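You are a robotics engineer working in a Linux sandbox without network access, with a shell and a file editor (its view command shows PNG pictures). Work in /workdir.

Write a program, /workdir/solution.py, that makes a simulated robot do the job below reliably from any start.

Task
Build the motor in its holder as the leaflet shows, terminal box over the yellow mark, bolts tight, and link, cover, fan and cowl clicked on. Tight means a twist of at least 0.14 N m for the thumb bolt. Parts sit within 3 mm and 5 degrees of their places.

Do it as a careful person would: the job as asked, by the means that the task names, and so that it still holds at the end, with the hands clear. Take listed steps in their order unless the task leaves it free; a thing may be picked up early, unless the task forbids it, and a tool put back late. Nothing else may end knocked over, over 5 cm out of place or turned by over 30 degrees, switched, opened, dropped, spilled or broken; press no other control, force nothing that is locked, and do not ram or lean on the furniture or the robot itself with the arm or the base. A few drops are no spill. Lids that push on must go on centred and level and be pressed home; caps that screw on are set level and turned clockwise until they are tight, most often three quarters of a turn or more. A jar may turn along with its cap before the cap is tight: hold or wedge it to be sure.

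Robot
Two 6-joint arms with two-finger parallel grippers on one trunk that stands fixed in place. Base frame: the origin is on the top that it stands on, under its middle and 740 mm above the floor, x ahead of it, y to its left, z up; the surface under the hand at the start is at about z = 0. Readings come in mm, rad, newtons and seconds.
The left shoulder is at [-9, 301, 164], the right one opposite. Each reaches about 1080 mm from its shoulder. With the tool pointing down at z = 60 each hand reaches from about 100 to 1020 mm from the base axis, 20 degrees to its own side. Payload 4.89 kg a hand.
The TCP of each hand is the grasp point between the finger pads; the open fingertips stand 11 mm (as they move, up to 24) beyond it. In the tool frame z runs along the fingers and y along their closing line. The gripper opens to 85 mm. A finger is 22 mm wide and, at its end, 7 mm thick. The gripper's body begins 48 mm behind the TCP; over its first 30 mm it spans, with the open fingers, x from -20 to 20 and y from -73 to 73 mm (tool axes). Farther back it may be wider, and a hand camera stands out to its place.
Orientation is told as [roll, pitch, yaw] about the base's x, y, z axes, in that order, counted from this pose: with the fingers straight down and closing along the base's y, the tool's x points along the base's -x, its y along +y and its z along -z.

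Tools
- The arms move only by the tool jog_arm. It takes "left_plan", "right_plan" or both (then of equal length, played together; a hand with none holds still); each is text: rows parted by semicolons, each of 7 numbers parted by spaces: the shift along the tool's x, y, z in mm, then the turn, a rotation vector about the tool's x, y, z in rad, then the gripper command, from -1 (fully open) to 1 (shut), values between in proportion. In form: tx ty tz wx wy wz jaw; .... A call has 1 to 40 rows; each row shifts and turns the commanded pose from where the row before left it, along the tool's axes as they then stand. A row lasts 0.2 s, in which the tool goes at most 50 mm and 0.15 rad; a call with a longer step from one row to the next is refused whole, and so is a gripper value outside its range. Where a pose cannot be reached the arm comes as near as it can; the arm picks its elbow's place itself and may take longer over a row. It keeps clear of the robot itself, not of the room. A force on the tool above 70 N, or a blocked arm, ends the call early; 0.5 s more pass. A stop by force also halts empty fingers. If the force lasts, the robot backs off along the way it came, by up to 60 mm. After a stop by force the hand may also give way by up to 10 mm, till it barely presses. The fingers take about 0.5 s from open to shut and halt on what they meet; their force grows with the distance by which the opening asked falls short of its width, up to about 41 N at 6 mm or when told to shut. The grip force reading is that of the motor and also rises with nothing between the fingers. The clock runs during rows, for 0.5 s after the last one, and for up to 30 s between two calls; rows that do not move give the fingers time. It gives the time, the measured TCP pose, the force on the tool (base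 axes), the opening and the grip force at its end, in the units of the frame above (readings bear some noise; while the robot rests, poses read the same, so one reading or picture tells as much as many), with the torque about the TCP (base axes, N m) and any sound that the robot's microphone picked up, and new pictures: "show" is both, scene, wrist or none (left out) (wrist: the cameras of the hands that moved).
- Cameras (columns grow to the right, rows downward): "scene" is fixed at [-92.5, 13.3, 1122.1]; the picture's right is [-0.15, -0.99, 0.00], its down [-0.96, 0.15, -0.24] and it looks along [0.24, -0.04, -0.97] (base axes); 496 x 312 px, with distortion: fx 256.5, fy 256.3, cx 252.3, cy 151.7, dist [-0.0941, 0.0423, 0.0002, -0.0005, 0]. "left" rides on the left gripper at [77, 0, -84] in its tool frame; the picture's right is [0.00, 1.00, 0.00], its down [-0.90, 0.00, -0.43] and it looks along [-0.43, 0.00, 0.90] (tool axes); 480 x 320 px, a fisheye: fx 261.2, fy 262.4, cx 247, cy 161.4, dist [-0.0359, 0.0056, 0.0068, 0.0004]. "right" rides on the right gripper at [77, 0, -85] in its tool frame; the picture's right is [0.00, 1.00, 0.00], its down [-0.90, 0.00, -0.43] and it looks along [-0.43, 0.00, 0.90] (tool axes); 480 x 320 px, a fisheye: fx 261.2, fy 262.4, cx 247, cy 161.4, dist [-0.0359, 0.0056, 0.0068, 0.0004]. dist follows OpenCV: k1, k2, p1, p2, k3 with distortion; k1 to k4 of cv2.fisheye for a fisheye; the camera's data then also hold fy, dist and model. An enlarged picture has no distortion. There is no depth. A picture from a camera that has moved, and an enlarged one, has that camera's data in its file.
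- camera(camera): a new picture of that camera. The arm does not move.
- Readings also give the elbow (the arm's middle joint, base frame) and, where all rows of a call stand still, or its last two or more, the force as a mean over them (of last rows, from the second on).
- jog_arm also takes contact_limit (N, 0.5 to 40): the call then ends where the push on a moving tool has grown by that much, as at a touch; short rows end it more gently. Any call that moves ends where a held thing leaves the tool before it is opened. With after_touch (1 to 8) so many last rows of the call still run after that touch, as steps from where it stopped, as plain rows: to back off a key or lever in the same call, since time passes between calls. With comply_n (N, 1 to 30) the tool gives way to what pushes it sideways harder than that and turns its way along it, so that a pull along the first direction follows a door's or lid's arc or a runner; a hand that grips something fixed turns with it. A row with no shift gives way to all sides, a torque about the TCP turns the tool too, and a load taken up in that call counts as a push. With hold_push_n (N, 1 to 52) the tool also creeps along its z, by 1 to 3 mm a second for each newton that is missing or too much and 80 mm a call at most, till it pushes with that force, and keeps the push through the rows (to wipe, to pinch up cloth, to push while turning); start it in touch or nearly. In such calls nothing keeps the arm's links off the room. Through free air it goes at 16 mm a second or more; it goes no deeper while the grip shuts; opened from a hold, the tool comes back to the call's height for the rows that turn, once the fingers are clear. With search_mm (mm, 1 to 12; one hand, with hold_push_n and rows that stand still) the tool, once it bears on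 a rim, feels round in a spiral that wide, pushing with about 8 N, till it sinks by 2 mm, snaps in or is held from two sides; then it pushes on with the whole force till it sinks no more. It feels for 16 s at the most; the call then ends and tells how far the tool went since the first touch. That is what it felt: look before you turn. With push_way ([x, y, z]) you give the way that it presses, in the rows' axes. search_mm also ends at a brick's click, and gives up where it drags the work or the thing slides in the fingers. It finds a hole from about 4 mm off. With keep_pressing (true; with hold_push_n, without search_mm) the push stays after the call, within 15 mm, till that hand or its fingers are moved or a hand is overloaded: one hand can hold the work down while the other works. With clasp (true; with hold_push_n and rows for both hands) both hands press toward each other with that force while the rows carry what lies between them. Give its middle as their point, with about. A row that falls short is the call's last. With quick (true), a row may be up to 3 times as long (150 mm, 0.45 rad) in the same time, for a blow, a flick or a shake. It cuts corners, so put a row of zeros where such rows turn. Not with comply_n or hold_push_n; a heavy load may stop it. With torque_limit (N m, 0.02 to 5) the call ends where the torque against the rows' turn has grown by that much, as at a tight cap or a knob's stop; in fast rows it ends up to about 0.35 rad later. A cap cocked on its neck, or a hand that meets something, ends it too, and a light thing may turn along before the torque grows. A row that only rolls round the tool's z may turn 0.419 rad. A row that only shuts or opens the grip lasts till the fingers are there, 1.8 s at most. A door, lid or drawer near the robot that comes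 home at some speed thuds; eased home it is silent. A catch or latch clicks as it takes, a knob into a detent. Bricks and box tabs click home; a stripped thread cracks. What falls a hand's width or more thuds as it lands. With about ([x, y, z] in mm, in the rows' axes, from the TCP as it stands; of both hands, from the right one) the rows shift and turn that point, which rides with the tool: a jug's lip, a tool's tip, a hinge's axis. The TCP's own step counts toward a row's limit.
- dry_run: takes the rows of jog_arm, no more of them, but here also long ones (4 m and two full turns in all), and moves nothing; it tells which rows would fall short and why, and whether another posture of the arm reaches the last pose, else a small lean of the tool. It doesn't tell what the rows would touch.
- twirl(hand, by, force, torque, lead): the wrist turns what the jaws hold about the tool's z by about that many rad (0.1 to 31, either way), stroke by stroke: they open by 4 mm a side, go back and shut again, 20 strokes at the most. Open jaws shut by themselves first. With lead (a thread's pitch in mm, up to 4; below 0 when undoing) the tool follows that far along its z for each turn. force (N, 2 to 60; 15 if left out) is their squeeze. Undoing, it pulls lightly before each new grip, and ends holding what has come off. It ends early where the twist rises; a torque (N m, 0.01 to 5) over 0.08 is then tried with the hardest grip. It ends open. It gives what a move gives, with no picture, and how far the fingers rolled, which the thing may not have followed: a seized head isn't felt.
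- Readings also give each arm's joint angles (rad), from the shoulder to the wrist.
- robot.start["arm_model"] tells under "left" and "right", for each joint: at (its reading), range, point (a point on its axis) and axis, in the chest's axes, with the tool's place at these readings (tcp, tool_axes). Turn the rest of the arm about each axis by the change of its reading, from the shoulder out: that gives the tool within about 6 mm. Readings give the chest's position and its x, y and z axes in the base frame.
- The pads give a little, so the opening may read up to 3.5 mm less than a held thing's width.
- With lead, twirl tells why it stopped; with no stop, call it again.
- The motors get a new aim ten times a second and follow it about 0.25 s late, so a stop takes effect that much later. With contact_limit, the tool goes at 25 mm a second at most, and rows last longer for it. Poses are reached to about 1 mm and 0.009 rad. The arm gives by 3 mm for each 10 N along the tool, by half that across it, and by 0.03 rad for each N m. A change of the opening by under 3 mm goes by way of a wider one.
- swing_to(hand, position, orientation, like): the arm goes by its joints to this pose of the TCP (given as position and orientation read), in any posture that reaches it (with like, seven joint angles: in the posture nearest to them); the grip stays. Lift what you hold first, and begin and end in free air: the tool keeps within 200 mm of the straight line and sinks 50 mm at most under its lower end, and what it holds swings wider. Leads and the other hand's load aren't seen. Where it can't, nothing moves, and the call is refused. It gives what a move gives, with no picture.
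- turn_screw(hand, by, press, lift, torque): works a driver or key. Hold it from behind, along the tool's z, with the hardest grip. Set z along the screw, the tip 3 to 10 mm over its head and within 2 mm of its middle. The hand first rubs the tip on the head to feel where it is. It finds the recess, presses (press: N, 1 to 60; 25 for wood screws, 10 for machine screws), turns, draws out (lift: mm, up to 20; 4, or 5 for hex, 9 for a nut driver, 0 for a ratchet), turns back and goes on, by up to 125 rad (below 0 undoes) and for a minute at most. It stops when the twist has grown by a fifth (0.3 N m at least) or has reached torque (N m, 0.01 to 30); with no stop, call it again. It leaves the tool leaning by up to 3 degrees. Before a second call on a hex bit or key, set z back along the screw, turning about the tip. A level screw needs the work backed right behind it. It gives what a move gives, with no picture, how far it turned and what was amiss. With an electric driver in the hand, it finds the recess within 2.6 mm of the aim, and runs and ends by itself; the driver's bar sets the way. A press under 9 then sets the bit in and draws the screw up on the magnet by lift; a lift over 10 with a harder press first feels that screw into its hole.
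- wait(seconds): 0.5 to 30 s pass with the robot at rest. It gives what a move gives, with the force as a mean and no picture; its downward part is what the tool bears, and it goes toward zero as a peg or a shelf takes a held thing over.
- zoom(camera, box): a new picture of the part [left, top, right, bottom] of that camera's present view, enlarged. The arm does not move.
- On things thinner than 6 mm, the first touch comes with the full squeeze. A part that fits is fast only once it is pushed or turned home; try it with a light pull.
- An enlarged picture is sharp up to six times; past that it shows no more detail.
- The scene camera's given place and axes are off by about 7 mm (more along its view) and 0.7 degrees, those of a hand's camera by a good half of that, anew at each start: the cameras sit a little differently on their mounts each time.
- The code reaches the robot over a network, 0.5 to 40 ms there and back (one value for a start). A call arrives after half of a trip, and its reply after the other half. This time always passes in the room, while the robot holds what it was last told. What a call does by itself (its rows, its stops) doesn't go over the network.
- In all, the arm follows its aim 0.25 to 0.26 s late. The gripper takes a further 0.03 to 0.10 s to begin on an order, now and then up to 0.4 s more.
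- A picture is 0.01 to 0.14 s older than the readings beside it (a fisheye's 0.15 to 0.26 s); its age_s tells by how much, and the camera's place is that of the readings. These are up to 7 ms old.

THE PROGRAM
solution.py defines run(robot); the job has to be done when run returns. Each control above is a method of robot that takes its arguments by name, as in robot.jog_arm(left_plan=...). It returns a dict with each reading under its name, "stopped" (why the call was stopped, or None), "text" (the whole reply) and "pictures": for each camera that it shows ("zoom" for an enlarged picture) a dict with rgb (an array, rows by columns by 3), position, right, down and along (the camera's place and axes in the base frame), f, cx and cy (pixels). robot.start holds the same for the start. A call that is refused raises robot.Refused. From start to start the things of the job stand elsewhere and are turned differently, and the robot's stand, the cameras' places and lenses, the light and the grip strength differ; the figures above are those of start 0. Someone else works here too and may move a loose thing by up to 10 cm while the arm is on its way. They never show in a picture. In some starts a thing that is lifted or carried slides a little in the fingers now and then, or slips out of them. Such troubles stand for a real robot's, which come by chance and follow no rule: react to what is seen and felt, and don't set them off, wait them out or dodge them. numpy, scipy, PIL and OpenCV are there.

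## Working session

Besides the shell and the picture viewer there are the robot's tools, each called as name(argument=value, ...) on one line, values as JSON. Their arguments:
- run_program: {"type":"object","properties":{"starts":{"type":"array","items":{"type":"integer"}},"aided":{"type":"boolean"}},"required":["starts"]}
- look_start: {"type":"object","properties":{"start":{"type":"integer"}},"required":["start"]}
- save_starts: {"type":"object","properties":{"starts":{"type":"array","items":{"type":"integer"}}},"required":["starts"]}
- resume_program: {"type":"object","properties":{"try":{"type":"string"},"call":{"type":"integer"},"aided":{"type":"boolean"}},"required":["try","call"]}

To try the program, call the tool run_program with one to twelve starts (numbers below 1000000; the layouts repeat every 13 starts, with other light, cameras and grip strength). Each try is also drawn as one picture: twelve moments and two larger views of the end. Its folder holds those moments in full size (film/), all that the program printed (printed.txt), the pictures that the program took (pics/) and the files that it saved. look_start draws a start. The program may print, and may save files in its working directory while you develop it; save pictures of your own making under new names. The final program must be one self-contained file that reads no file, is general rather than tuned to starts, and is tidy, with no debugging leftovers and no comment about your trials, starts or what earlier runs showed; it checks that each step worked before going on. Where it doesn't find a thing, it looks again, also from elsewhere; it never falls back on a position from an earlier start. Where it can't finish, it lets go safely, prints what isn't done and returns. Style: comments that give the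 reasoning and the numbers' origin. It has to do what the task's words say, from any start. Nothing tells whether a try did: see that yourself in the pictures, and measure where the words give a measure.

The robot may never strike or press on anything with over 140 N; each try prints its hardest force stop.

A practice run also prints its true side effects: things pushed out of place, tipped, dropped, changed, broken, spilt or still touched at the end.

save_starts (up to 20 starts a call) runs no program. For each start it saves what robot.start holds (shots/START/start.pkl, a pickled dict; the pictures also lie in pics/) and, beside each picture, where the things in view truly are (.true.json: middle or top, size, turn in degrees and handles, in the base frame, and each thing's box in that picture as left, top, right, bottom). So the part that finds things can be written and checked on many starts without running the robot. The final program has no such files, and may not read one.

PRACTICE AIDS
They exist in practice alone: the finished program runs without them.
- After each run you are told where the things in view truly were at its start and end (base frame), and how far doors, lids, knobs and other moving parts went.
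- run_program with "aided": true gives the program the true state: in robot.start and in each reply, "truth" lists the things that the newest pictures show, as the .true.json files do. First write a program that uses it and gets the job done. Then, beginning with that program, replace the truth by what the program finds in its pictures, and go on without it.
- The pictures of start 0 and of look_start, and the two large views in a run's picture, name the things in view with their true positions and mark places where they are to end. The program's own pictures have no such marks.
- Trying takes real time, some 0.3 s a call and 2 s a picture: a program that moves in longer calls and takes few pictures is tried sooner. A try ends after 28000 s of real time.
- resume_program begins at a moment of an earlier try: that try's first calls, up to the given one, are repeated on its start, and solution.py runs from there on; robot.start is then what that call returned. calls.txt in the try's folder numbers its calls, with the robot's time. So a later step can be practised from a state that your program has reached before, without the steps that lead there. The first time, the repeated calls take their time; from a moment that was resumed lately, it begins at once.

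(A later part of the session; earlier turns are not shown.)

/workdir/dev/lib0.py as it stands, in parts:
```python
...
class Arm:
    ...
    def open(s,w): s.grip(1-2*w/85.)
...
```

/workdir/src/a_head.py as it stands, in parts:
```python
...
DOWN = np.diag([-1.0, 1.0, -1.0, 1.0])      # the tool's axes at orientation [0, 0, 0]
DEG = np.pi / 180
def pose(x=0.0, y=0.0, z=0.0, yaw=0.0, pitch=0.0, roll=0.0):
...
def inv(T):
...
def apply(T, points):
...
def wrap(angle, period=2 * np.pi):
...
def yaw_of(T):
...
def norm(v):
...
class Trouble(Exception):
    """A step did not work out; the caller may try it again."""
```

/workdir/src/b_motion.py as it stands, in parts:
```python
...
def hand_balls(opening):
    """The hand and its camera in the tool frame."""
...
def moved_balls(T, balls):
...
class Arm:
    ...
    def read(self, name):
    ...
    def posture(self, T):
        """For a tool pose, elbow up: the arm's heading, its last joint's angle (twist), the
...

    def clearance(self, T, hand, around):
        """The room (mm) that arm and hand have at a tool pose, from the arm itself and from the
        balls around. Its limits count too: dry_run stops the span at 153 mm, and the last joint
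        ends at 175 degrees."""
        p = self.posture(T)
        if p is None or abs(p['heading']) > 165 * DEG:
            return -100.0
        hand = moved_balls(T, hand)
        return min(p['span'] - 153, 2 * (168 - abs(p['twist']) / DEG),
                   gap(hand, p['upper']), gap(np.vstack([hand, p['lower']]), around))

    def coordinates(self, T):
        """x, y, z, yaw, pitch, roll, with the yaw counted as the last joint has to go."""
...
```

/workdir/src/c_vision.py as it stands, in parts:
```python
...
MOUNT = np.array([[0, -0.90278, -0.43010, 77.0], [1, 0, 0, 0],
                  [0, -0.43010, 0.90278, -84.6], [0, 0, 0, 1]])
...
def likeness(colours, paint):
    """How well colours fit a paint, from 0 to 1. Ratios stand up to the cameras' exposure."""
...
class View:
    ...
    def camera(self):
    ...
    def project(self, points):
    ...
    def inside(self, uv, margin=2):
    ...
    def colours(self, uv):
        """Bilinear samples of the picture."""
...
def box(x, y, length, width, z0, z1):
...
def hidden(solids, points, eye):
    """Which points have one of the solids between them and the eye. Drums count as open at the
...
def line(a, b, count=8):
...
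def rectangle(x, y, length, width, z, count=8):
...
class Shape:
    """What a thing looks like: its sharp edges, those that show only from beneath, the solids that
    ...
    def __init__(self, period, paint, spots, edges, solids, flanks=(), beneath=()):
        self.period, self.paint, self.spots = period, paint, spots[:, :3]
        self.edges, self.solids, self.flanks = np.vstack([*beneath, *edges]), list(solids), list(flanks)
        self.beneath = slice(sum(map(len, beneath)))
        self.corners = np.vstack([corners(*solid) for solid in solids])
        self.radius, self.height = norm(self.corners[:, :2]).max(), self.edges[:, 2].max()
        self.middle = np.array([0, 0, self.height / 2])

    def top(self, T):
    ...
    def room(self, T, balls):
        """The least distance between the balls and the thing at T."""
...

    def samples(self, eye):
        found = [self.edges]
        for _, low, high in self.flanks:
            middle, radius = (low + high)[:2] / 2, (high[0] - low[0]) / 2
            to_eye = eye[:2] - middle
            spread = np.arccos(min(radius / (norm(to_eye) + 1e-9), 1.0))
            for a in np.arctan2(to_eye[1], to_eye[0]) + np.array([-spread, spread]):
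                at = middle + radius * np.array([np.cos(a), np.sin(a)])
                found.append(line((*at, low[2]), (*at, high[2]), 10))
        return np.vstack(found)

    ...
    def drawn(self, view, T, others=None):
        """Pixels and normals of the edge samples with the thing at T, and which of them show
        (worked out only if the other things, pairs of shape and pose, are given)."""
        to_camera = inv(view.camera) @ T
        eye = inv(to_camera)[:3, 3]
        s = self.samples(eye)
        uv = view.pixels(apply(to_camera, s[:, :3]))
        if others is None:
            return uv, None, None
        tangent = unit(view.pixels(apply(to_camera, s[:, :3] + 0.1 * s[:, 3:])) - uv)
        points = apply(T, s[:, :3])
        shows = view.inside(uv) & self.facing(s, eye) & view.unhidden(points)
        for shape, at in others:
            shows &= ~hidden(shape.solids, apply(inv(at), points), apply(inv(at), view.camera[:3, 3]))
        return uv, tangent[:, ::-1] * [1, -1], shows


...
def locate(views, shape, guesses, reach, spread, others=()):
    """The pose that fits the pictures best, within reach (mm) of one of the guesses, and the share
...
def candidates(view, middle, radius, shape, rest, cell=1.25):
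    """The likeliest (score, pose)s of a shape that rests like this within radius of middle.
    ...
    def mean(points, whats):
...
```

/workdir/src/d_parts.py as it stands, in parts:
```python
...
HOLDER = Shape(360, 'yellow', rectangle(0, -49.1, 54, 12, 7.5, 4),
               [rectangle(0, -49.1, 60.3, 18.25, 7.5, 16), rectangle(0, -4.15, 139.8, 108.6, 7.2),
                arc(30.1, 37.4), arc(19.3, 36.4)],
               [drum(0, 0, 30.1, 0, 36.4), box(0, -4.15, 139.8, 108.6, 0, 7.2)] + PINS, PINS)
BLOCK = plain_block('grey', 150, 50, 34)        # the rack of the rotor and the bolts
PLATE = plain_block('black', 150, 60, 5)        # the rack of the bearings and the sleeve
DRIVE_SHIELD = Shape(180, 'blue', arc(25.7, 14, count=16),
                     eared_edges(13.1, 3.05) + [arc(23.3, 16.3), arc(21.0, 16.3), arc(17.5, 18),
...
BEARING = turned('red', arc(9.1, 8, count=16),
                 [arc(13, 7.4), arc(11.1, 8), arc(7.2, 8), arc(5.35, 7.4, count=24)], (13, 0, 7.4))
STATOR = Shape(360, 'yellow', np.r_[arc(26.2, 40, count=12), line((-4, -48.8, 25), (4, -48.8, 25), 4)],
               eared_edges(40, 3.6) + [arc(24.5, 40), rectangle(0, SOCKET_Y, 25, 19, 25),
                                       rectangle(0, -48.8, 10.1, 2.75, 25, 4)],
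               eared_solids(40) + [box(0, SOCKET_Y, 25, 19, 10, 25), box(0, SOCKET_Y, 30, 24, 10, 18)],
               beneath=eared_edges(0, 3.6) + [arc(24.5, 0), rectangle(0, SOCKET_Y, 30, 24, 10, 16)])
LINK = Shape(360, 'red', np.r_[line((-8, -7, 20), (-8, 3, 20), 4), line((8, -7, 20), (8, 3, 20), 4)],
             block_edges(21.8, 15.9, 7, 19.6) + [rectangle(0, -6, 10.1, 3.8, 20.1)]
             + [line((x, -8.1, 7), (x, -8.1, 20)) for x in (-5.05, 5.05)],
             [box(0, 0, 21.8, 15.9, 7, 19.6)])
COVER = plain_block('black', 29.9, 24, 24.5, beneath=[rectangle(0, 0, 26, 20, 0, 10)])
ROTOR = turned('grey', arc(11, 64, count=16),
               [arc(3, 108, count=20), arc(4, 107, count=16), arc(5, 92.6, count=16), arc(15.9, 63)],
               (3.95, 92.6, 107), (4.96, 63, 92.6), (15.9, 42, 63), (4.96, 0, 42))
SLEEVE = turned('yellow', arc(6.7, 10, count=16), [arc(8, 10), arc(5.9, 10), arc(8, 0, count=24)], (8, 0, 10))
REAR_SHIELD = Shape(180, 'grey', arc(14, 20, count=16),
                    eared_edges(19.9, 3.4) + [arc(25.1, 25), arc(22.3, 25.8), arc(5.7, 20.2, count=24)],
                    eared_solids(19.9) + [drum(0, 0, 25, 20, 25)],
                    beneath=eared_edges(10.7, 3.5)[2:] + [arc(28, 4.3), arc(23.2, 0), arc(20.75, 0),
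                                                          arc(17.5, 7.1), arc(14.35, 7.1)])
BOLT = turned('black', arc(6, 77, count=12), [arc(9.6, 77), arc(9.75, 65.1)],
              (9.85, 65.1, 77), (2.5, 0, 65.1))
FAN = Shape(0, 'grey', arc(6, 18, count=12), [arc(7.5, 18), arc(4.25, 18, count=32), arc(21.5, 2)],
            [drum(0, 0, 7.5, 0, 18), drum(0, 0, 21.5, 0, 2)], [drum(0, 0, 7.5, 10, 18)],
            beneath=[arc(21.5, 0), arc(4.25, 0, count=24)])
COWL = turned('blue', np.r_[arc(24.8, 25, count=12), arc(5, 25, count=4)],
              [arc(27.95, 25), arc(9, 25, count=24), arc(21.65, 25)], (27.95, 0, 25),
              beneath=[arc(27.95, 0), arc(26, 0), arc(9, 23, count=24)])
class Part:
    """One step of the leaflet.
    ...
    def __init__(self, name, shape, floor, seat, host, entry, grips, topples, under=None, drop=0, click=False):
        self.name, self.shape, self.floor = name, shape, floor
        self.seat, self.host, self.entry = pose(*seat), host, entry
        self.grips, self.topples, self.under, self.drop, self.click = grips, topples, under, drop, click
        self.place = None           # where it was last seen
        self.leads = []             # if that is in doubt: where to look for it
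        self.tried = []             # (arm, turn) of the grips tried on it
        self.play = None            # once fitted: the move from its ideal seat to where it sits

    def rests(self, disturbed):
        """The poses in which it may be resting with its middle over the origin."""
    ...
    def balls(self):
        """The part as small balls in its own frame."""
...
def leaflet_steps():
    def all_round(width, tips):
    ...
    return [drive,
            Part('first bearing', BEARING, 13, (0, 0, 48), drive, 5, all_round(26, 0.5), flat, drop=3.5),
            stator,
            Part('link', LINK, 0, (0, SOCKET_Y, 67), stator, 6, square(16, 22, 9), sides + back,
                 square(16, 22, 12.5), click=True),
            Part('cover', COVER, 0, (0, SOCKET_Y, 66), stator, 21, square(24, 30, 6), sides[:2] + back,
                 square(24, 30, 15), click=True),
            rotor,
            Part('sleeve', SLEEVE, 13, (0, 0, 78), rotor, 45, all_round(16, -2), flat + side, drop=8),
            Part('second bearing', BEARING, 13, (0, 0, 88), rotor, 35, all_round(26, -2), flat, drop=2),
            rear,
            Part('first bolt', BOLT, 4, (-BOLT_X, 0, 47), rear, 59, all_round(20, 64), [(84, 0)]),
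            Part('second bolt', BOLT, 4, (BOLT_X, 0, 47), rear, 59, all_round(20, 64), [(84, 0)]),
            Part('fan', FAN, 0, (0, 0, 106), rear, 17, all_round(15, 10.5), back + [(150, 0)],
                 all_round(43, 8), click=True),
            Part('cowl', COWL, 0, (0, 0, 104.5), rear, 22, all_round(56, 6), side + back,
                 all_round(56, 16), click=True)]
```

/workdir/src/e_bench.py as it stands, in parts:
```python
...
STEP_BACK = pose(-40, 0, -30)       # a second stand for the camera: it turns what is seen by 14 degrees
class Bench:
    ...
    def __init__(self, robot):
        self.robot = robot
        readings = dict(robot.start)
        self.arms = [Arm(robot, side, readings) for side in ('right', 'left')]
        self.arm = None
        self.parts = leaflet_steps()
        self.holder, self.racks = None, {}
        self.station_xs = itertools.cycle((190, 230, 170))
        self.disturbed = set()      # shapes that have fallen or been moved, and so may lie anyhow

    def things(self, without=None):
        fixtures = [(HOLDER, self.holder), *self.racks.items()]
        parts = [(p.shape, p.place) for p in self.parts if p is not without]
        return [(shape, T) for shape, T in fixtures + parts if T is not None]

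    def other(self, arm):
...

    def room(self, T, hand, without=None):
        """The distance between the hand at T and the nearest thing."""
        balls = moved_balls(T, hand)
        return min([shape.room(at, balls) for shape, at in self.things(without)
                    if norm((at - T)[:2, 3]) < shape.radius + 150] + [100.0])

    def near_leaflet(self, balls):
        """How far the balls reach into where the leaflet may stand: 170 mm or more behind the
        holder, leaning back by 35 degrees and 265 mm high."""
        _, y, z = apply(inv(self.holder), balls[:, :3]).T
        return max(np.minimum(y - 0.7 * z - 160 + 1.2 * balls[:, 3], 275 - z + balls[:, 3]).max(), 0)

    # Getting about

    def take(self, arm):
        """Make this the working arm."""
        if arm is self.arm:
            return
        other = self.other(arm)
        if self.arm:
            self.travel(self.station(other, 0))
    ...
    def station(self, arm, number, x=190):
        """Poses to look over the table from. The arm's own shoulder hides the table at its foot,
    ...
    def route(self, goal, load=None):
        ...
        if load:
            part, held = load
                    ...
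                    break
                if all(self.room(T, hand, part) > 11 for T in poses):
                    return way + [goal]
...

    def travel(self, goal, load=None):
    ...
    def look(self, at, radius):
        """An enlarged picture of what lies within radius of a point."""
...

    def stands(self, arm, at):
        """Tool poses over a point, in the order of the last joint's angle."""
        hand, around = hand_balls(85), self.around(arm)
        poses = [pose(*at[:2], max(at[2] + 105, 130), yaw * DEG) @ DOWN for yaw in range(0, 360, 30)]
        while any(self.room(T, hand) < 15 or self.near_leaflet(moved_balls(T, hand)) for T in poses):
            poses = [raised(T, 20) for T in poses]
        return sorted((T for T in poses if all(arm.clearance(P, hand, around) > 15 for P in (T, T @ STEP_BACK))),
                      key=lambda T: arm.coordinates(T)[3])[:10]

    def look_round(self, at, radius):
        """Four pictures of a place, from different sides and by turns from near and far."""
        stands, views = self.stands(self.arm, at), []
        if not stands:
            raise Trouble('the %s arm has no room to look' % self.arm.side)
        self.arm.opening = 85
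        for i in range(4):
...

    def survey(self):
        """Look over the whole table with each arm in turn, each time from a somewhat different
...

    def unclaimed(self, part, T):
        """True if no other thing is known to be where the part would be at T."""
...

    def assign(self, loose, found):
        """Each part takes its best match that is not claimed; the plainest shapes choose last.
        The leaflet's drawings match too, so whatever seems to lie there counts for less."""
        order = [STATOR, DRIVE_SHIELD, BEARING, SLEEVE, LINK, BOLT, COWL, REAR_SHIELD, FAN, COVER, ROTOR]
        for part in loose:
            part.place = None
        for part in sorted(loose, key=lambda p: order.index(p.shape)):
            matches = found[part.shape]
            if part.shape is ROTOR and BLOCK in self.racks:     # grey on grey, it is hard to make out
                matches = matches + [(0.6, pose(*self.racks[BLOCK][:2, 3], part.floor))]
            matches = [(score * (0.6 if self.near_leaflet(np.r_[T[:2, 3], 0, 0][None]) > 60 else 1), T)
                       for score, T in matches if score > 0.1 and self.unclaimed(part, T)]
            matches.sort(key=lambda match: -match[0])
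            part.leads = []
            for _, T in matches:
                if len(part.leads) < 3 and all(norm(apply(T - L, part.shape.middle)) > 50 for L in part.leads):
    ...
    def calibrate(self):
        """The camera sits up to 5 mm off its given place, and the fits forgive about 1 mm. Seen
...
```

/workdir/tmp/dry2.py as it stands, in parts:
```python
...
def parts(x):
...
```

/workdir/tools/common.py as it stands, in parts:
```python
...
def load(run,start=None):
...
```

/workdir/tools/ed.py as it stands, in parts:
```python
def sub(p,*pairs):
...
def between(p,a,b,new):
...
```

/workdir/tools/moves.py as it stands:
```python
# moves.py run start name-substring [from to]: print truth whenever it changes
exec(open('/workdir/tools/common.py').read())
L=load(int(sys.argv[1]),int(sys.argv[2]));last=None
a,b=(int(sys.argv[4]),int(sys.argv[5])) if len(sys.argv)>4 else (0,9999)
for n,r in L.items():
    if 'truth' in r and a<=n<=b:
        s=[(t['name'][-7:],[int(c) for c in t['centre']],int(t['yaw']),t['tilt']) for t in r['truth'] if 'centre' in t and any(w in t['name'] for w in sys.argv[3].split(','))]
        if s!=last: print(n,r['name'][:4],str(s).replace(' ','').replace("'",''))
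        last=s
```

```bash
cd /workdir && export OMP_NUM_THREADS=1 OPENBLAS_NUM_THREADS=1; sed -i 's/-12,6)/-12,0)/; /^    by={}/,$d' tmp/t.py; timeout 560 python tmp/t.py; awk '/CHOOSE drive/,/drive shield: fitted/' runs/025_start15/out.txt | grep -v -E 'zoom|dry_run|FIT.*inspect' | cut -c1-190 | head -34; python tools/moves.py 25 15 drive 40 75 | tr '\n' ' '; echo; awk '/CHOOSE first bearing/,/INSPECT/' runs/025_start19/out.txt | grep -v -E 'zoom|dry_run|FIT.*inspect' | cut -c1-260 | head -9
```

```text
11 2 share 0.52 [-1.   6.8  2. ] -0.1 [-106.  178.] cpu 1.4
13 2 share 0.63 [1.9 1.9 2. ] -0.4 [ 60. 223.] cpu 1.7
14 2 share 0.46 [-1.4  1.9  2. ] -0.3 [-52. 216.] cpu 1.5
15 2 share 0.58 [0.2 3.2 2. ] -0.1 [ -7. 223.] cpu 1.4
16 2 share 0.50 [0.  2.2 2. ] 0.7 [-41. 220.] cpu 1.2
17 2 share 0.57 [-0.8  2.9  2. ] -0.1 [ -7. 239.] cpu 1.1
18 2 share 0.51 [-1.  2.  2.] -0.2 [ 47. 188.] cpu 1.1
19 2 share 0.58 [-1.9  2.   2. ] 0.2 [ 22. 212.] cpu 1.1
21 2 share 0.53 [1.1 1.9 2. ] 0.4 [ 75. 205.] cpu 1.1
22 2 share 0.54 [-0.2  3.2  2. ] 0.6 [-21. 240.] cpu 1.1
23 2 share 0.62 [-0.7  2.1  2. ] 0.7 [ 16. 216.] cpu 1.1
25 2 share 0.57 [-0.5  3.1  2. ] -0.1 [ 59. 168.] cpu 1.1
7 2 share 0.55 [-1.7  1.   2. ] 0.5 [-77. 185.] cpu 1.1
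9 2 share 0.57 [0.  2.6 2. ] 0.5 [-22. 239.] cpu 1.2
11 2 share 0.56 [-0.5  7.3  2. ] -0.3 [-106.  178.] cpu 0.9
  CHOOSE drive shield left 0  lean 0 drop 0.0 cost 0 14 cpu 0.2
   #38 80s jog_a l [2.1, 107.8, 71.9] [0.0, -0.002, -1.571] F [-0.4, 0.5, 0.2] T [0.0, 0.01, -0.02] w 68.4 0.0  
  FIT #39 sight_loose DRIVE_SHIELD share 0.75 mid [  5.3 110.3   9. ] tilt 0.0 yaw -86 d [ 1.6  2.8 -0. ] cpu 0.6
   #40 81s jog_a l [4.5, 111.0, 48.6] [0.0, 0.001, -1.508] F [-0.1, -0.3, 0.3] T [0.02, 0.01, -0.01] w 68.4 0.0  
   #41 82s jog_a l [6.5, 110.2, 47.8] [0.0, 0.001, -1.508] F [-0.7, 0.1, 0.3] T [-0.01, 0.02, -0.03] w 68.4 0.1  
   #42 84s jog_a l [5.8, 110.5, 47.5] [0.0, 0.001, -1.508] F [0.8, -0.2, 0.2] T [0.01, 0.0, -0.02] w 68.4 0.0  
   #43 86s jog_a l [5.5, 110.0, 23.7] [0.0, 0.001, -1.508] F [-0.1, 0.2, -0.5] T [-0.01, -0.01, 0.01] w 68.4 0.1 {'contact_limit': 6} 
   #44 87s jog_a l [5.4, 110.1, 23.7] [0.0, 0.001, -1.508] F [-0.19, 0.26, 0.6] T [0.01, -0.05, 0.03] w 56.0 21.7  
  FIT #45 sight_held DRIVE_SHIELD share 0.65 mid [  5.4 110.2   9. ] tilt 0.1 yaw -86 d [-0. -0.  0.] cpu 0.1
   #46 88s jog_a l [5.0, 110.7, 63.9] [0.0, 0.001, -1.508] F [-0.1, -0.1, -0.9] T [0.02, 0.03, -0.01] w 56.0 21.3  
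   #47 93s jog_a l [198.1, -32.1, 96.8] [-0.002, -0.003, -1.569] F [0.1, 0.4, 0.1] T [-0.01, 0.03, 0.01] w 0.0 17.0  stopped in row 16 (left hand): the held thing left the tool; the commande
   #48 94s jog_a l [198.1, -32.1, 96.8] [-0.002, -0.003, -1.569] F [0.18, 0.03, 0.12] T [0.0, -0.01, -0.03] w 66.4 0.1  
   #49 95s jog_a l [197.9, -31.9, 127.2] [-0.002, -0.003, -1.569] F [-0.5, -0.3, 0.2] T [0.01, -0.02, 0.0] w 66.4 0.0  
   #50 96s jog_a l [197.9, -31.9, 127.1] [-0.002, -0.003, -1.569] F [-0.06, 0.01, 0.1] T [0.01, 0.0, 0.02] w 85.2 0.1  
drive shield: it is not in the fingers (0.0 mm)
   #51 100s jog_a l [197.8, -29.9, 148.1] [0.004, 0.0, 2.616] F [0.5, 0.7, 0.5] T [-0.01, 0.04, 0.01] w 85.2 0.1  
   #53 103s jog_a l [177.2, -64.3, 176.8] [0.0, 0.004, -2.096] F [0.5, -0.2, -0.2] T [0.01, -0.03, 0.0] w 85.2 0.0  
   #55 106s jog_a l [197.8, -29.5, 148.0] [-0.005, 0.003, -0.522] F [-1.0, -1.0, 0.3] T [0.0, -0.01, 0.0] w 85.2 0.1  
   #57 110s jog_a l [218.1, 4.5, 178.4] [-0.004, 0.001, 1.044] F [-0.1, 0.1, -0.5] T [0.01, -0.01, -0.02] w 85.2 0.0  
  INSPECT drive shield lead [198. -30.  43.] -> ([196.8, -32.2, 60.0], 0) true [([197.0, -32.0, 60.0], 0)]
  CHOOSE drive shield left 180  lean 0 drop 0.0 cost 0 14 cpu 0.2
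   #61 113s jog_a l [197.5, -32.9, 114.2] [0.005, -0.002, 1.431] F [0.3, -0.2, 0.3] T [-0.01, -0.02, -0.01] w 68.3 0.1  
  FIT #62 sight_loose DRIVE_SHIELD share 0.76 mid [197.1 -31.7  60. ] tilt 0.3 yaw -98 d [0.3 0.4 0. ] cpu 0.6
   #63 115s jog_a l [197.7, -31.9, 99.0] [0.005, -0.002, 1.429] F [0.3, -0.3, -0.7] T [0.01, 0.01, 0.04] w 68.3 0.0  
   #64 117s jog_a l [196.6, -31.3, 74.8] [0.005, -0.002, 1.431] F [-0.4, 0.5, -0.1] T [0.0, 0.02, 0.01] w 68.3 0.1 {'contact_limit': 6} 
   #65 119s jog_a l [196.6, -31.3, 75.0] [0.007, -0.002, 1.43] F [0.01, 0.18, 0.31] T [0.02, 0.01, 0.0] w 56.0 21.3  
  FIT #66 sight_held DRIVE_SHIELD share 0.71 mid [196.5 -31.7  60. ] tilt 0.4 yaw -98 d [ 0.  -0.1 -0. ] cpu 0.1
   #67 120s jog_a l [196.0, -31.6, 115.3] [0.007, -0.002, 1.431] F [-0.9, -1.2, -0.9] T [0.0, -0.01, -0.02] w 56.0 21.8  
   #68 122s jog_a l [197.9, -31.2, 97.4] [0.0, 0.0, 1.569] F [-0.3, 0.3, -0.1] T [0.02, 0.02, -0.02] w 56.0 22.1  
  FIT #69 sight_slid DRIVE_SHIELD share 0.69 mid [198.  -31.7  82.3] tilt 0.1 yaw -90 d [ 0.   0.  -0.1] cpu 0.2
  FIT #69 sight_slid DRIVE_SHIELD share 0.73 mid [198.  -31.6  82.3] tilt 0.4 yaw -90 d [0. 0. 0.] cpu 0.1
   #70 123s jog_a l [197.6, -29.8, 83.1] [0.0, 0.0, 1.569] F [0.5, -0.7, -1.1] T [0.0, 0.0, 0.04] w 56.0 21.8  
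   #71 127s jog_a l [197.9, -29.6, 59.2] [0.0, 0.0, 1.569] F [0.1, -0.2, -0.2] T [0.05, 0.01, 0.04] w 56.0 21.9 {'contact_limit': 6} stopped in row 17 (left hand): the force on the tool chan
   #72 128s jog_a l [197.9, -29.7, 59.1] [0.0, -0.002, 1.569] F [0.4, 4.9, 5.3] T [0.06, 0.01, -0.02] w 56.0 22.1  
40 jog_ [(shield,[5,111,9],-87,0)] 46 jog_ [(shield,[5,111,49],-87,0)] 47 jog_ [(shield,[197,-32,60],-98,0)] 65 jog_ [(shield,[196,-32,60],-98,1)] 67 jog_ [(shield,[196,-33,100],-98,1)] 68 jog_ [(shield,[198,-32,82],-90,0)] 70 jog_ [(shield,[197,-31,68],-90,0)] 71 jog_ [(shield,[198,-30,44],-90,2)] 74 jog_ [(shield,[198,-30,43],-90,0)] 
  CHOOSE first bearing right 90  lean 0 drop 3.5 cost 23 15 cpu 0.8
   #61 117s jog_a r [246.2, 343.5, 73.8] [0.005, -0.002, 1.573] F [-0.3, -0.9, 0.4] T [0.0, 0.02, 0.03] w 38.1 0.0  
  FIT #62 sight_loose BEARING share 0.86 mid [243.3 341.6  17. ] tilt 0.0 yaw 0 d [-2.9  0.3 -0. ] cpu 0.1
   #63 119s jog_a r [244.5, 343.0, 53.7] [0.005, -0.002, 1.573] F [-0.3, 0.0, -0.2] T [0.02, 0.0, 0.0] w 38.1 0.0  
   #64 120s jog_a r [242.6, 342.6, 51.9] [-0.003, 0.002, 1.564] F [0.4, 0.2, 0.4] T [0.01, 0.02, 0.0] w 38.1 0.0  
   #65 121s jog_a r [242.8, 342.6, 51.2] [-0.004, 0.002, 1.573] F [-0.6, 0.4, 0.5] T [0.02, 0.01, 0.02] w 38.1 0.0  
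   #66 122s jog_a r [242.9, 341.6, 51.1] [0.005, -0.004, 1.573] F [0.7, -0.3, -0.8] T [-0.04, 0.0, -0.03] w 38.1 0.1  
   #67 124s jog_a r [242.7, 341.6, 37.5] [0.005, -0.002, 1.573] F [0.3, 0.0, -0.1] T [-0.02, -0.01, -0.01] w 38.1 0.0 {'contact_limit': 6} 
   #68 124s jog_a r [242.6, 341.7, 37.5] [0.005, -0.002, 1.573] F [-0.12, 0.0, 0.29] T [0.01, 0.0, 0.01] w 25.7 28.1  
```

```bash
cd /workdir && grep -E -A5 '^   #69 ' runs/025_start19/out.txt | cut -c1-300; grep -h -B1 -A3 'left the tool' runs/025_start{13,14,18,22}/out.txt | grep '^   #' | cut -c1-190 | head -24; cat tools/ed.py; cat tools/under.py | head -30; cat dev/flip.py
```

```text
   #69 zoom {'camera': 'right', 'box': [190, 156, 292, 258]}
  FIT #69 sight_held BEARING share 0.94 mid [242.6 341.9  17.1] tilt 0.8 yaw 0 d [0.1 0.4 0.1] cpu 0.1
   #70 127s jog_a r [243.6, 341.0, 77.5] [0.005, -0.002, 1.573] F [0.2, -0.8, 0.5] T [0.0, -0.01, -0.03] w 0.1 20.8  stopped in row 5 (right hand): the held thing left the tool; the commanded pose is now the measured one
   #71 128s jog_a r [243.6, 341.0, 77.5] [0.005, -0.002, 1.573] F [0.14, -0.2, 0.05] T [0.05, 0.0, 0.01] w 35.9 0.0  
   #72 129s jog_a r [243.0, 342.7, 108.0] [0.005, -0.004, 1.573] F [-0.5, 0.2, -0.2] T [0.02, 0.02, -0.01] w 35.9 0.1  
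   #73 130s jog_a r [243.3, 342.5, 107.8] [0.005, -0.002, 1.573] F [0.11, 0.19, -0.28] T [0.02, 0.02, -0.02] w 85.3 0.0  
   #176 265s jog_a r [260.2, 121.1, 73.9] [0.004, 0.0, -0.791] F [-0.6, -0.1, 0.0] T [0.0, -0.03, 0.05] w 21.7 37.8  
   #177 267s jog_a r [222.6, 64.8, 141.4] [0.007, 0.003, -0.497] F [0.4, -0.4, 0.9] T [-0.02, 0.04, 0.0] w 0.2 30.8  stopped in row 7 (right hand): the held thing left the tool; the commande
   #178 268s jog_a r [222.2, 65.0, 141.1] [0.007, 0.002, -0.503] F [-0.07, -0.01, 0.28] T [-0.01, -0.01, -0.01] w 31.7 0.1  
   #179 269s jog_a r [222.6, 65.6, 171.6] [0.007, 0.002, -0.503] F [0.1, -0.6, -0.3] T [-0.01, 0.01, 0.0] w 31.7 0.1  
   #180 270s jog_a r [222.6, 65.6, 171.5] [0.005, 0.003, -0.503] F [-0.15, -0.01, 0.05] T [-0.02, -0.01, -0.03] w 85.3 0.1  
   #181 272s jog_a r [222.3, 65.6, 130.2] [0.0, 0.0, -1.578] F [-0.4, -0.5, 0.0] T [-0.01, -0.02, -0.02] w 85.3 0.0  
   #182 zoom {'camera': 'right', 'box': [171, 63, 320, 212]}
   #183 276s jog_a r [261.6, 65.3, 158.8] [0.0, -0.002, -0.005] F [0.6, 0.3, -0.5] T [0.01, -0.01, -0.02] w 85.3 0.1  
   #110 171s jog_a r [157.9, 206.8, 73.7] [-0.003, 0.002, 0.199] F [-0.7, 0.4, -0.9] T [0.03, 0.04, 0.0] w 22.2 42.7  head pan, tilt: [-0.049, 1.124]
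   #111 175s jog_a r [155.6, 20.4, 125.2] [-0.004, 0.0, -0.002] F [0.1, 0.5, -0.9] T [0.02, 0.01, -0.01] w 0.0 35.0  head pan, tilt: [-0.049, 1.124] | heard: thud | stopped in row 12 (right 
   #112 176s jog_a r [155.6, 20.4, 125.1] [-0.004, 0.0, -0.002] F [-0.07, -0.08, 0.39] T [0.02, -0.01, 0.03] w 32.1 0.0  head pan, tilt: [-0.049, 1.124]
   #113 177s jog_a r [155.6, 19.4, 154.4] [-0.004, 0.0, -0.002] F [-1.2, -0.6, -1.4] T [0.01, 0.03, 0.0] w 32.1 0.1  head pan, tilt: [-0.049, 1.124]
   #114 178s jog_a r [155.6, 19.4, 154.3] [-0.004, 0.0, -0.002] F [-0.03, -0.08, -0.27] T [-0.01, 0.0, -0.01] w 85.2 0.1  head pan, tilt: [-0.049, 1.124]
   #200 281s jog_a r [250.4, 246.1, 75.3] [0.0, 0.002, 2.618] F [-0.2, 0.7, 0.8] T [-0.04, -0.01, -0.01] w 25.7 33.1  
   #201 284s jog_a r [194.6, -31.8, 164.2] [-0.006, 0.0, 2.618] F [0.7, -0.3, 0.0] T [-0.01, 0.03, -0.01] w 0.0 25.1  heard: thud | stopped in row 13 (right hand): the held thing left the to
   #202 285s jog_a r [194.7, -31.7, 164.2] [-0.006, 0.0, 2.618] F [0.01, -0.14, -0.05] T [-0.02, 0.0, 0.01] w 36.1 0.1  
   #203 286s jog_a r [196.4, -32.3, 195.6] [-0.006, 0.0, 2.618] F [0.8, -0.6, -0.3] T [-0.01, 0.03, 0.02] w 36.1 0.0  
   #204 288s jog_a r [196.4, -32.3, 195.5] [-0.006, 0.0, 2.618] F [0.14, 0.08, 0.07] T [0.04, 0.0, -0.02] w 84.6 0.1  

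def sub(p,*pairs):
    p='/workdir/src/'+p if '/' not in p else p
    s=open(p).read()
    for a,b in zip(pairs[::2],pairs[1::2]):
        assert s.count(a)==1,(p,a,s.count(a))
        s=s.replace(a,b)
    open(p,'w').write(s)
def between(p,a,b,new):
    p='/workdir/src/'+p if '/' not in p else p
    s=open(p).read();i=s.index(a);j=s.index(b,i) if b else len(s)
    open(p,'w').write(s[:i]+new+s[j:])
exec(open('/workdir/tools/common.py').read())
def unders():
    out={}
    for p in sorted(glob.glob('/workdir/runs/0*/under*.pkl')):
        run,s,k=map(int,re.findall(r'\d+',p));u=pickle.load(open(p,'rb'));L=load(run,s)
        u['views']=[fview(L,dict(n=n,mount=u['mount'])) for n in u['ns']];u['truth']=L[u['ns'][0]].get('truth');out[k]=u
    return out
P=leaflet_steps()

# dev experiment: turn parts upside down by the hand-over, look at them
_build=Job.build
def build(self):
    self.survey()
    if yaw_of(self.holder)<0: return _build(self)
    which=[3,4]
    for k in which:
        part=self.parts[k]
        up,under=part.grips,part.under
        narrow=min(under.widths.values())<23
        part.grips=Grips(under.widths if k in(0,2,8) else {t:w for t,w in up.widths.items() if k!=4 or w==24},under.tips+1 if narrow else up.tips)
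        ways=sorted(self.handlings(part,part.place,[part.place],(0,)),key=lambda w:w[0]);way=ways[0][1]
        self.take(way.arm);way.arm.opening=way.width+12
        self.travel(self.above(part,part.place,way));self.sight_loose(part)
        held,_=self.pick(part,way)
        F=pose(z=part.shape.height,pitch=np.pi)      # pretend the underside is the top
        part.grips=Grips(under.widths,part.shape.height-under.tips);part.under=Grips(None,part.grips.tips-1)
        try:
            w=self.hand_over(part,way._replace(turn=(-way.turn)%360),held@F)
            self.set_down(part,w.target,inv(w.grip));part.place=w.target@inv(F);self.let_go(w.width)
            vs=self.look_round(apply(part.place,part.shape.middle),part.shape.radius+12)
            _pickle.dump(dict(ns=[v.n for v in vs],T=part.place,mount=self.arm.mount),open('under%d.pkl'%k,'wb'))
            print('flipped',part.name,apply(part.place,part.shape.middle))
        except Trouble as e: print('TROUBLE',part.name,e);self.let_go(way.width)
        part.grips,part.under=up,under
Job.build=build
def START(job):
    y=job.parts[0].place[:2,3]
    return int(np.argmin([norm(y-p) for p in XY]))
XY=[[78.0, 100.0], [258.0, -54.0], [66.0, 153.0], [7.0, 135.0]]
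```

```bash
cd /workdir && rm -rf old/src_v3 && cp -r src old/src_v3 && python - <<'E'
exec(open('tools/ed.py').read())
# ---- motion
sub('b_motion.py','''    def clearance(self, T, hand, around):''','''    def outer_balls(self, T, hand):
        """The hand and the links from the elbow on."""
        p = self.posture(T)
        return np.vstack([moved_balls(T, hand)] + ([p['lower']] if p else []))

    def clearance(self, T, hand, around):''')
# ---- vision
sub('c_vision.py','''        self.middle = np.array([0, 0, self.height / 2])
''','''        self.middle, self.extent = np.array([0, 0, self.height / 2]), norm(self.corners).max()
''','''    def samples(self, eye):''','''    def painted(self, views, T):
        """How well the pictures show the thing's paint at T, from 0 to 1."""
        spots = apply(T, self.spots)
        return np.mean([likeness(view.colours(view.project(spots)), self.paint) for view in views])

    def hides(self, T, points, view):
        return hidden(self.solids, apply(inv(T), points), apply(inv(T), view.camera[:3, 3]))

    def samples(self, eye):''','''            shows &= ~hidden(shape.solids, apply(inv(at), points), apply(inv(at), view.camera[:3, 3]))''','''            shows &= ~shape.hides(at, points, view)''')
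# ---- parts
sub('d_parts.py','''DRIVE_SHIELD = Shape(''','''# The leaflet, y running up the sheet from its lower edge: its border, the lines between the lower
# panels, and the dark last panel. The solid takes in its stand and a margin.
LEAFLET = Shape(360, 'grey', line((-200, 4, 0), (200, 4, 0)),
                [line((-270, y, 0), (270, y, 0), 30) for y in (0, 89, 176)]
                + [line((x, -15, 0), (x, 190, 0), 10) for x in (-210, -122, -41, 41, 122, 210)]
                + [rectangle(161, 40, 74, 56, 0, 6)], [box(0, 162, 436, 340, -12, 0)])
DRIVE_SHIELD = Shape(''',
"all_round(16, -2), flat + side, drop=8),","all_round(16, 2), flat + side, drop=4),",
"            Part('sleeve',","            # The sleeve's plinth is as wide as the sleeve: a lower grip would lift the rack with it.\n            Part('sleeve',",
"        self.tried = []             # (arm, turn) of the grips tried on it\n","        self.tried = []             # (arm, turn) of the grips tried on it\n        self.goes = 0\n")
# ---- bench
sub('e_bench.py','''        self.holder, self.racks = None, {}''','''        self.holder, self.leaflet, self.racks = None, None, {}''',
'''[(HOLDER, self.holder), *self.racks.items()]''','''[(HOLDER, self.holder), (LEAFLET, self.leaflet), *self.racks.items()]''',
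'''self.room(T, hand, part) > 11''','''self.room(arm.outer_balls(T, hand), part) > 11''')
between('e_bench.py','    def room(self, T, hand','    # Getting about','''    def room(self, balls, without=None, most=20.0):
        """The distance between the balls and the nearest thing, as far as it matters."""
        return min([shape.room(at, balls) for shape, at in self.things(without)
                    if (norm(balls[:, :3] - at[:3, 3]) - balls[:, 3]).min() < shape.extent + most] + [most])

''')
between('e_bench.py','    def stands(self','    def look_round','''    def stands(self, arm, at):
        """Tool poses that look down on a point, in the order of the last joint's angle. Where
        something is in the way, the hand stands to one side or higher."""
        hand, around, found = hand_balls(85), self.around(arm), []

        def free(T):
            return arm.clearance(T, hand, around) > 18 and self.room(arm.outer_balls(T, hand)) > 15

        for yaw in range(0, 360, 30):
            over = pose(*at[:2], max(at[2] + 105, 130), yaw * DEG) @ DOWN
            options = (over @ pose(0, aside, -up) for up in range(0, 101, 25) for aside in (0, -55, 55))
            found += itertools.islice((T for T in options if free(T) and free(T @ STEP_BACK)), 1)
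        return sorted(found, key=lambda T: arm.coordinates(T)[3])[:10]

''')
between('e_bench.py','    def survey(self','    def unclaimed','''    def overview(self, x):
        """Four (picture, middle of what it shows) that cover the table between them."""
        shots = []
        for number in (0, 1):
            self.travel(self.station(self.arm, number, x))
            middles = [[middle_x, self.arm.aim[1, 3] - 60 * self.arm.sign, 0] for middle_x in (70, 310)]
            shots += [(self.look(middle, 200), middle) for middle in middles]
        return shots

    def survey(self):
        """Look over the whole table with each arm in turn, each time from a somewhat different
        place, and find all that is not yet fitted."""
        x, first, shots = next(self.station_xs), self.arm or self.arms[0], []
        for arm in first, self.other(first):
            self.take(arm)
            shots += self.overview(x)
            if self.holder is None:     # it scores over 0.6, anything else about 0.3
                holders = [c for view, middle in shots[-4:] for c in candidates(view, middle, 230, HOLDER, pose())]
                self.holder = max(holders + [(0.4, None)], key=lambda c: c[0])[1]
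            if self.holder is not None and arm.mount is MOUNT:
                self.calibrate()
                for view, _ in shots[-4:]:
                    view.mount = arm.mount
        if first.mount is MOUNT:
            raise Trouble('the holder was not in view')
        if self.leaflet is None:
            self.find_leaflet([view for view, _ in shots])
        loose = [p for p in self.parts if p.play is None]
        self.assign(loose, {shape: self.sightings(part, shots, 230, shape in self.disturbed)
                            for shape, part in {p.shape: p for p in loose}.items()})

    def find_leaflet(self, views):
        """The leaflet leans back behind the holder and faces it. Half of its edges are met where it
        really stands; the hands have to keep off it, and its drawings must not pass for parts."""
        views = [view for view in views if view.inside(view.project(apply(self.holder, [0, 210, 0])), 40)][:4]
        guesses = [self.holder @ pose(x, y, 4, yaw * DEG, roll=55 * DEG)
                   for x in range(-150, 151, 50) for y in range(130, 281, 50) for yaw in range(-24, 25, 3)]
        if views:
            T, share = locate(views, LEAFLET, guesses, 28, [15, 15, 0, 0, 0, 0.03])
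            self.leaflet = T if share > 0.3 else None

    def sightings(self, part, shots, radius, disturbed):
        """The (score, pose)s at which the part may be in these pictures, the best first."""
        found = [(score, T) for view, middle in shots for rest in part.rests(disturbed)
                 for score, T in candidates(view, middle, radius, part.shape, rest)
                 if self.leaflet is None or not LEAFLET.hides(self.leaflet, apply(T, [part.shape.middle]), view)[0]]
        return sorted(found, key=lambda c: -c[0])

''')
between('e_bench.py','    def assign(self','            part.leads = []\n            for _, T in matches','''    def assign(self, loose, found):
        """Each part takes its best match that is not claimed; the plainest shapes choose last."""
        order = [STATOR, DRIVE_SHIELD, BEARING, SLEEVE, LINK, BOLT, COWL, REAR_SHIELD, FAN, COVER, ROTOR]
        for part in loose:
            part.place = None
        for part in sorted(loose, key=lambda p: order.index(p.shape)):
            matches = found[part.shape]
            if part.shape is ROTOR and BLOCK in self.racks:     # grey on grey, it is hard to make out
                matches = [(0.6, pose(*self.racks[BLOCK][:2, 3], part.floor))] + matches
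            matches = [(score, T) for score, T in matches if score > 0.1 and self.unclaimed(part, T)]
''')
E
grep -n "room(\|near_leaflet" src/*.py; for s in 13 14 15 16 17 18 22 23 25; do python - $s <<'E'
exec(open('/workdir/tools/common.py').read())
s=int(sys.argv[1]);cases,fitted=pickle.load(open('/workdir/tmp/slid.pkl','rb'))
o=[]
for f in fitted:
    if f['run']==25 and f['s']==s and f['shape'] in('DRIVE_SHIELD','STATOR','REAR_SHIELD','BOLT') and f['t']:
        o.append('%s %.1f(t%d z%d)'%(f['shape'][:4],wrap(yaw_of(f['T'])-yaw_of(f['guesses'][0]))/DEG if f['shape']!='BOLT' else norm((f['T']-f['guesses'][0])@[0,0,70,1]),f['t']['tilt'],f['t']['centre'][2]))
print(s,' '.join(o))
E
done
```

```text
src/c_vision.py:163:    def room(self, T, balls):
src/e_bench.py:34:    def room(self, balls, without=None, most=20.0):
src/e_bench.py:36:        return min([shape.room(at, balls) for shape, at in self.things(without)
src/e_bench.py:80:                if all(self.room(arm.outer_balls(T, hand), part) > 11 for T in poses):
src/e_bench.py:106:            return arm.clearance(T, hand, around) > 18 and self.room(arm.outer_balls(T, hand)) > 15
src/e_bench.py:178:        return all(s in self.racks or s.room(at, moved_balls(T, axis)) > 0 for s, at in self.things(part))
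src/f_job.py:37:        room = self.room(T, hand, part)
src/f_job.py:39:                + self.near_leaflet(moved_balls(T, hand)))
src/f_job.py:73:            return min(self.room(T, point, part), gap(moved_balls(T, point), robot) - 50, 70)
src/f_job.py:116:        while self.room(tool, hand_balls(way.width + 12)) < 14:
src/f_job.py:298:        while self.room(T, swept) < 14:
13 DRIV 0.2(t0 z43) STAT -0.3(t0 z68) REAR 0.5(t0 z98) BOLT 0.5(t0 z86) BOLT 0.3(t0 z86)
14 DRIV -0.4(t0 z43) STAT 0.0(t0 z68) REAR -0.3(t0 z98) BOLT 0.9(t0 z86) BOLT 0.9(t0 z86)
15 DRIV 0.0(t0 z43) STAT 0.1(t0 z68) REAR 0.1(t3 z99) BOLT 4.2(t3 z77) BOLT 2.9(t6 z77)
16 DRIV 0.1(t0 z43) STAT 0.2(t0 z68) REAR 0.4(t0 z98) BOLT 0.8(t0 z86) BOLT 0.3(t0 z86)
17 DRIV -0.3(t0 z43) STAT -0.1(t0 z68) REAR 0.1(t0 z98) BOLT 0.2(t0 z86) BOLT 0.3(t0 z86)
18 DRIV 0.5(t0 z43) STAT 0.1(t0 z68) REAR 0.3(t0 z98) BOLT 0.5(t0 z86) BOLT 1.0(t0 z86)
22 DRIV -0.2(t0 z43) STAT 0.0(t0 z68) REAR -0.0(t0 z98) BOLT 0.7(t0 z86) BOLT 0.6(t0 z86)
23 DRIV 0.3(t0 z43) STAT 0.0(t0 z68) REAR -0.0(t0 z98) BOLT 0.4(t0 z86) BOLT 0.6(t0 z86)
25 DRIV 0.1(t0 z43) STAT 0.0(t0 z68) REAR 0.1(t0 z98) BOLT 0.5(t0 z86) BOLT 1.5(t0 z86)
```

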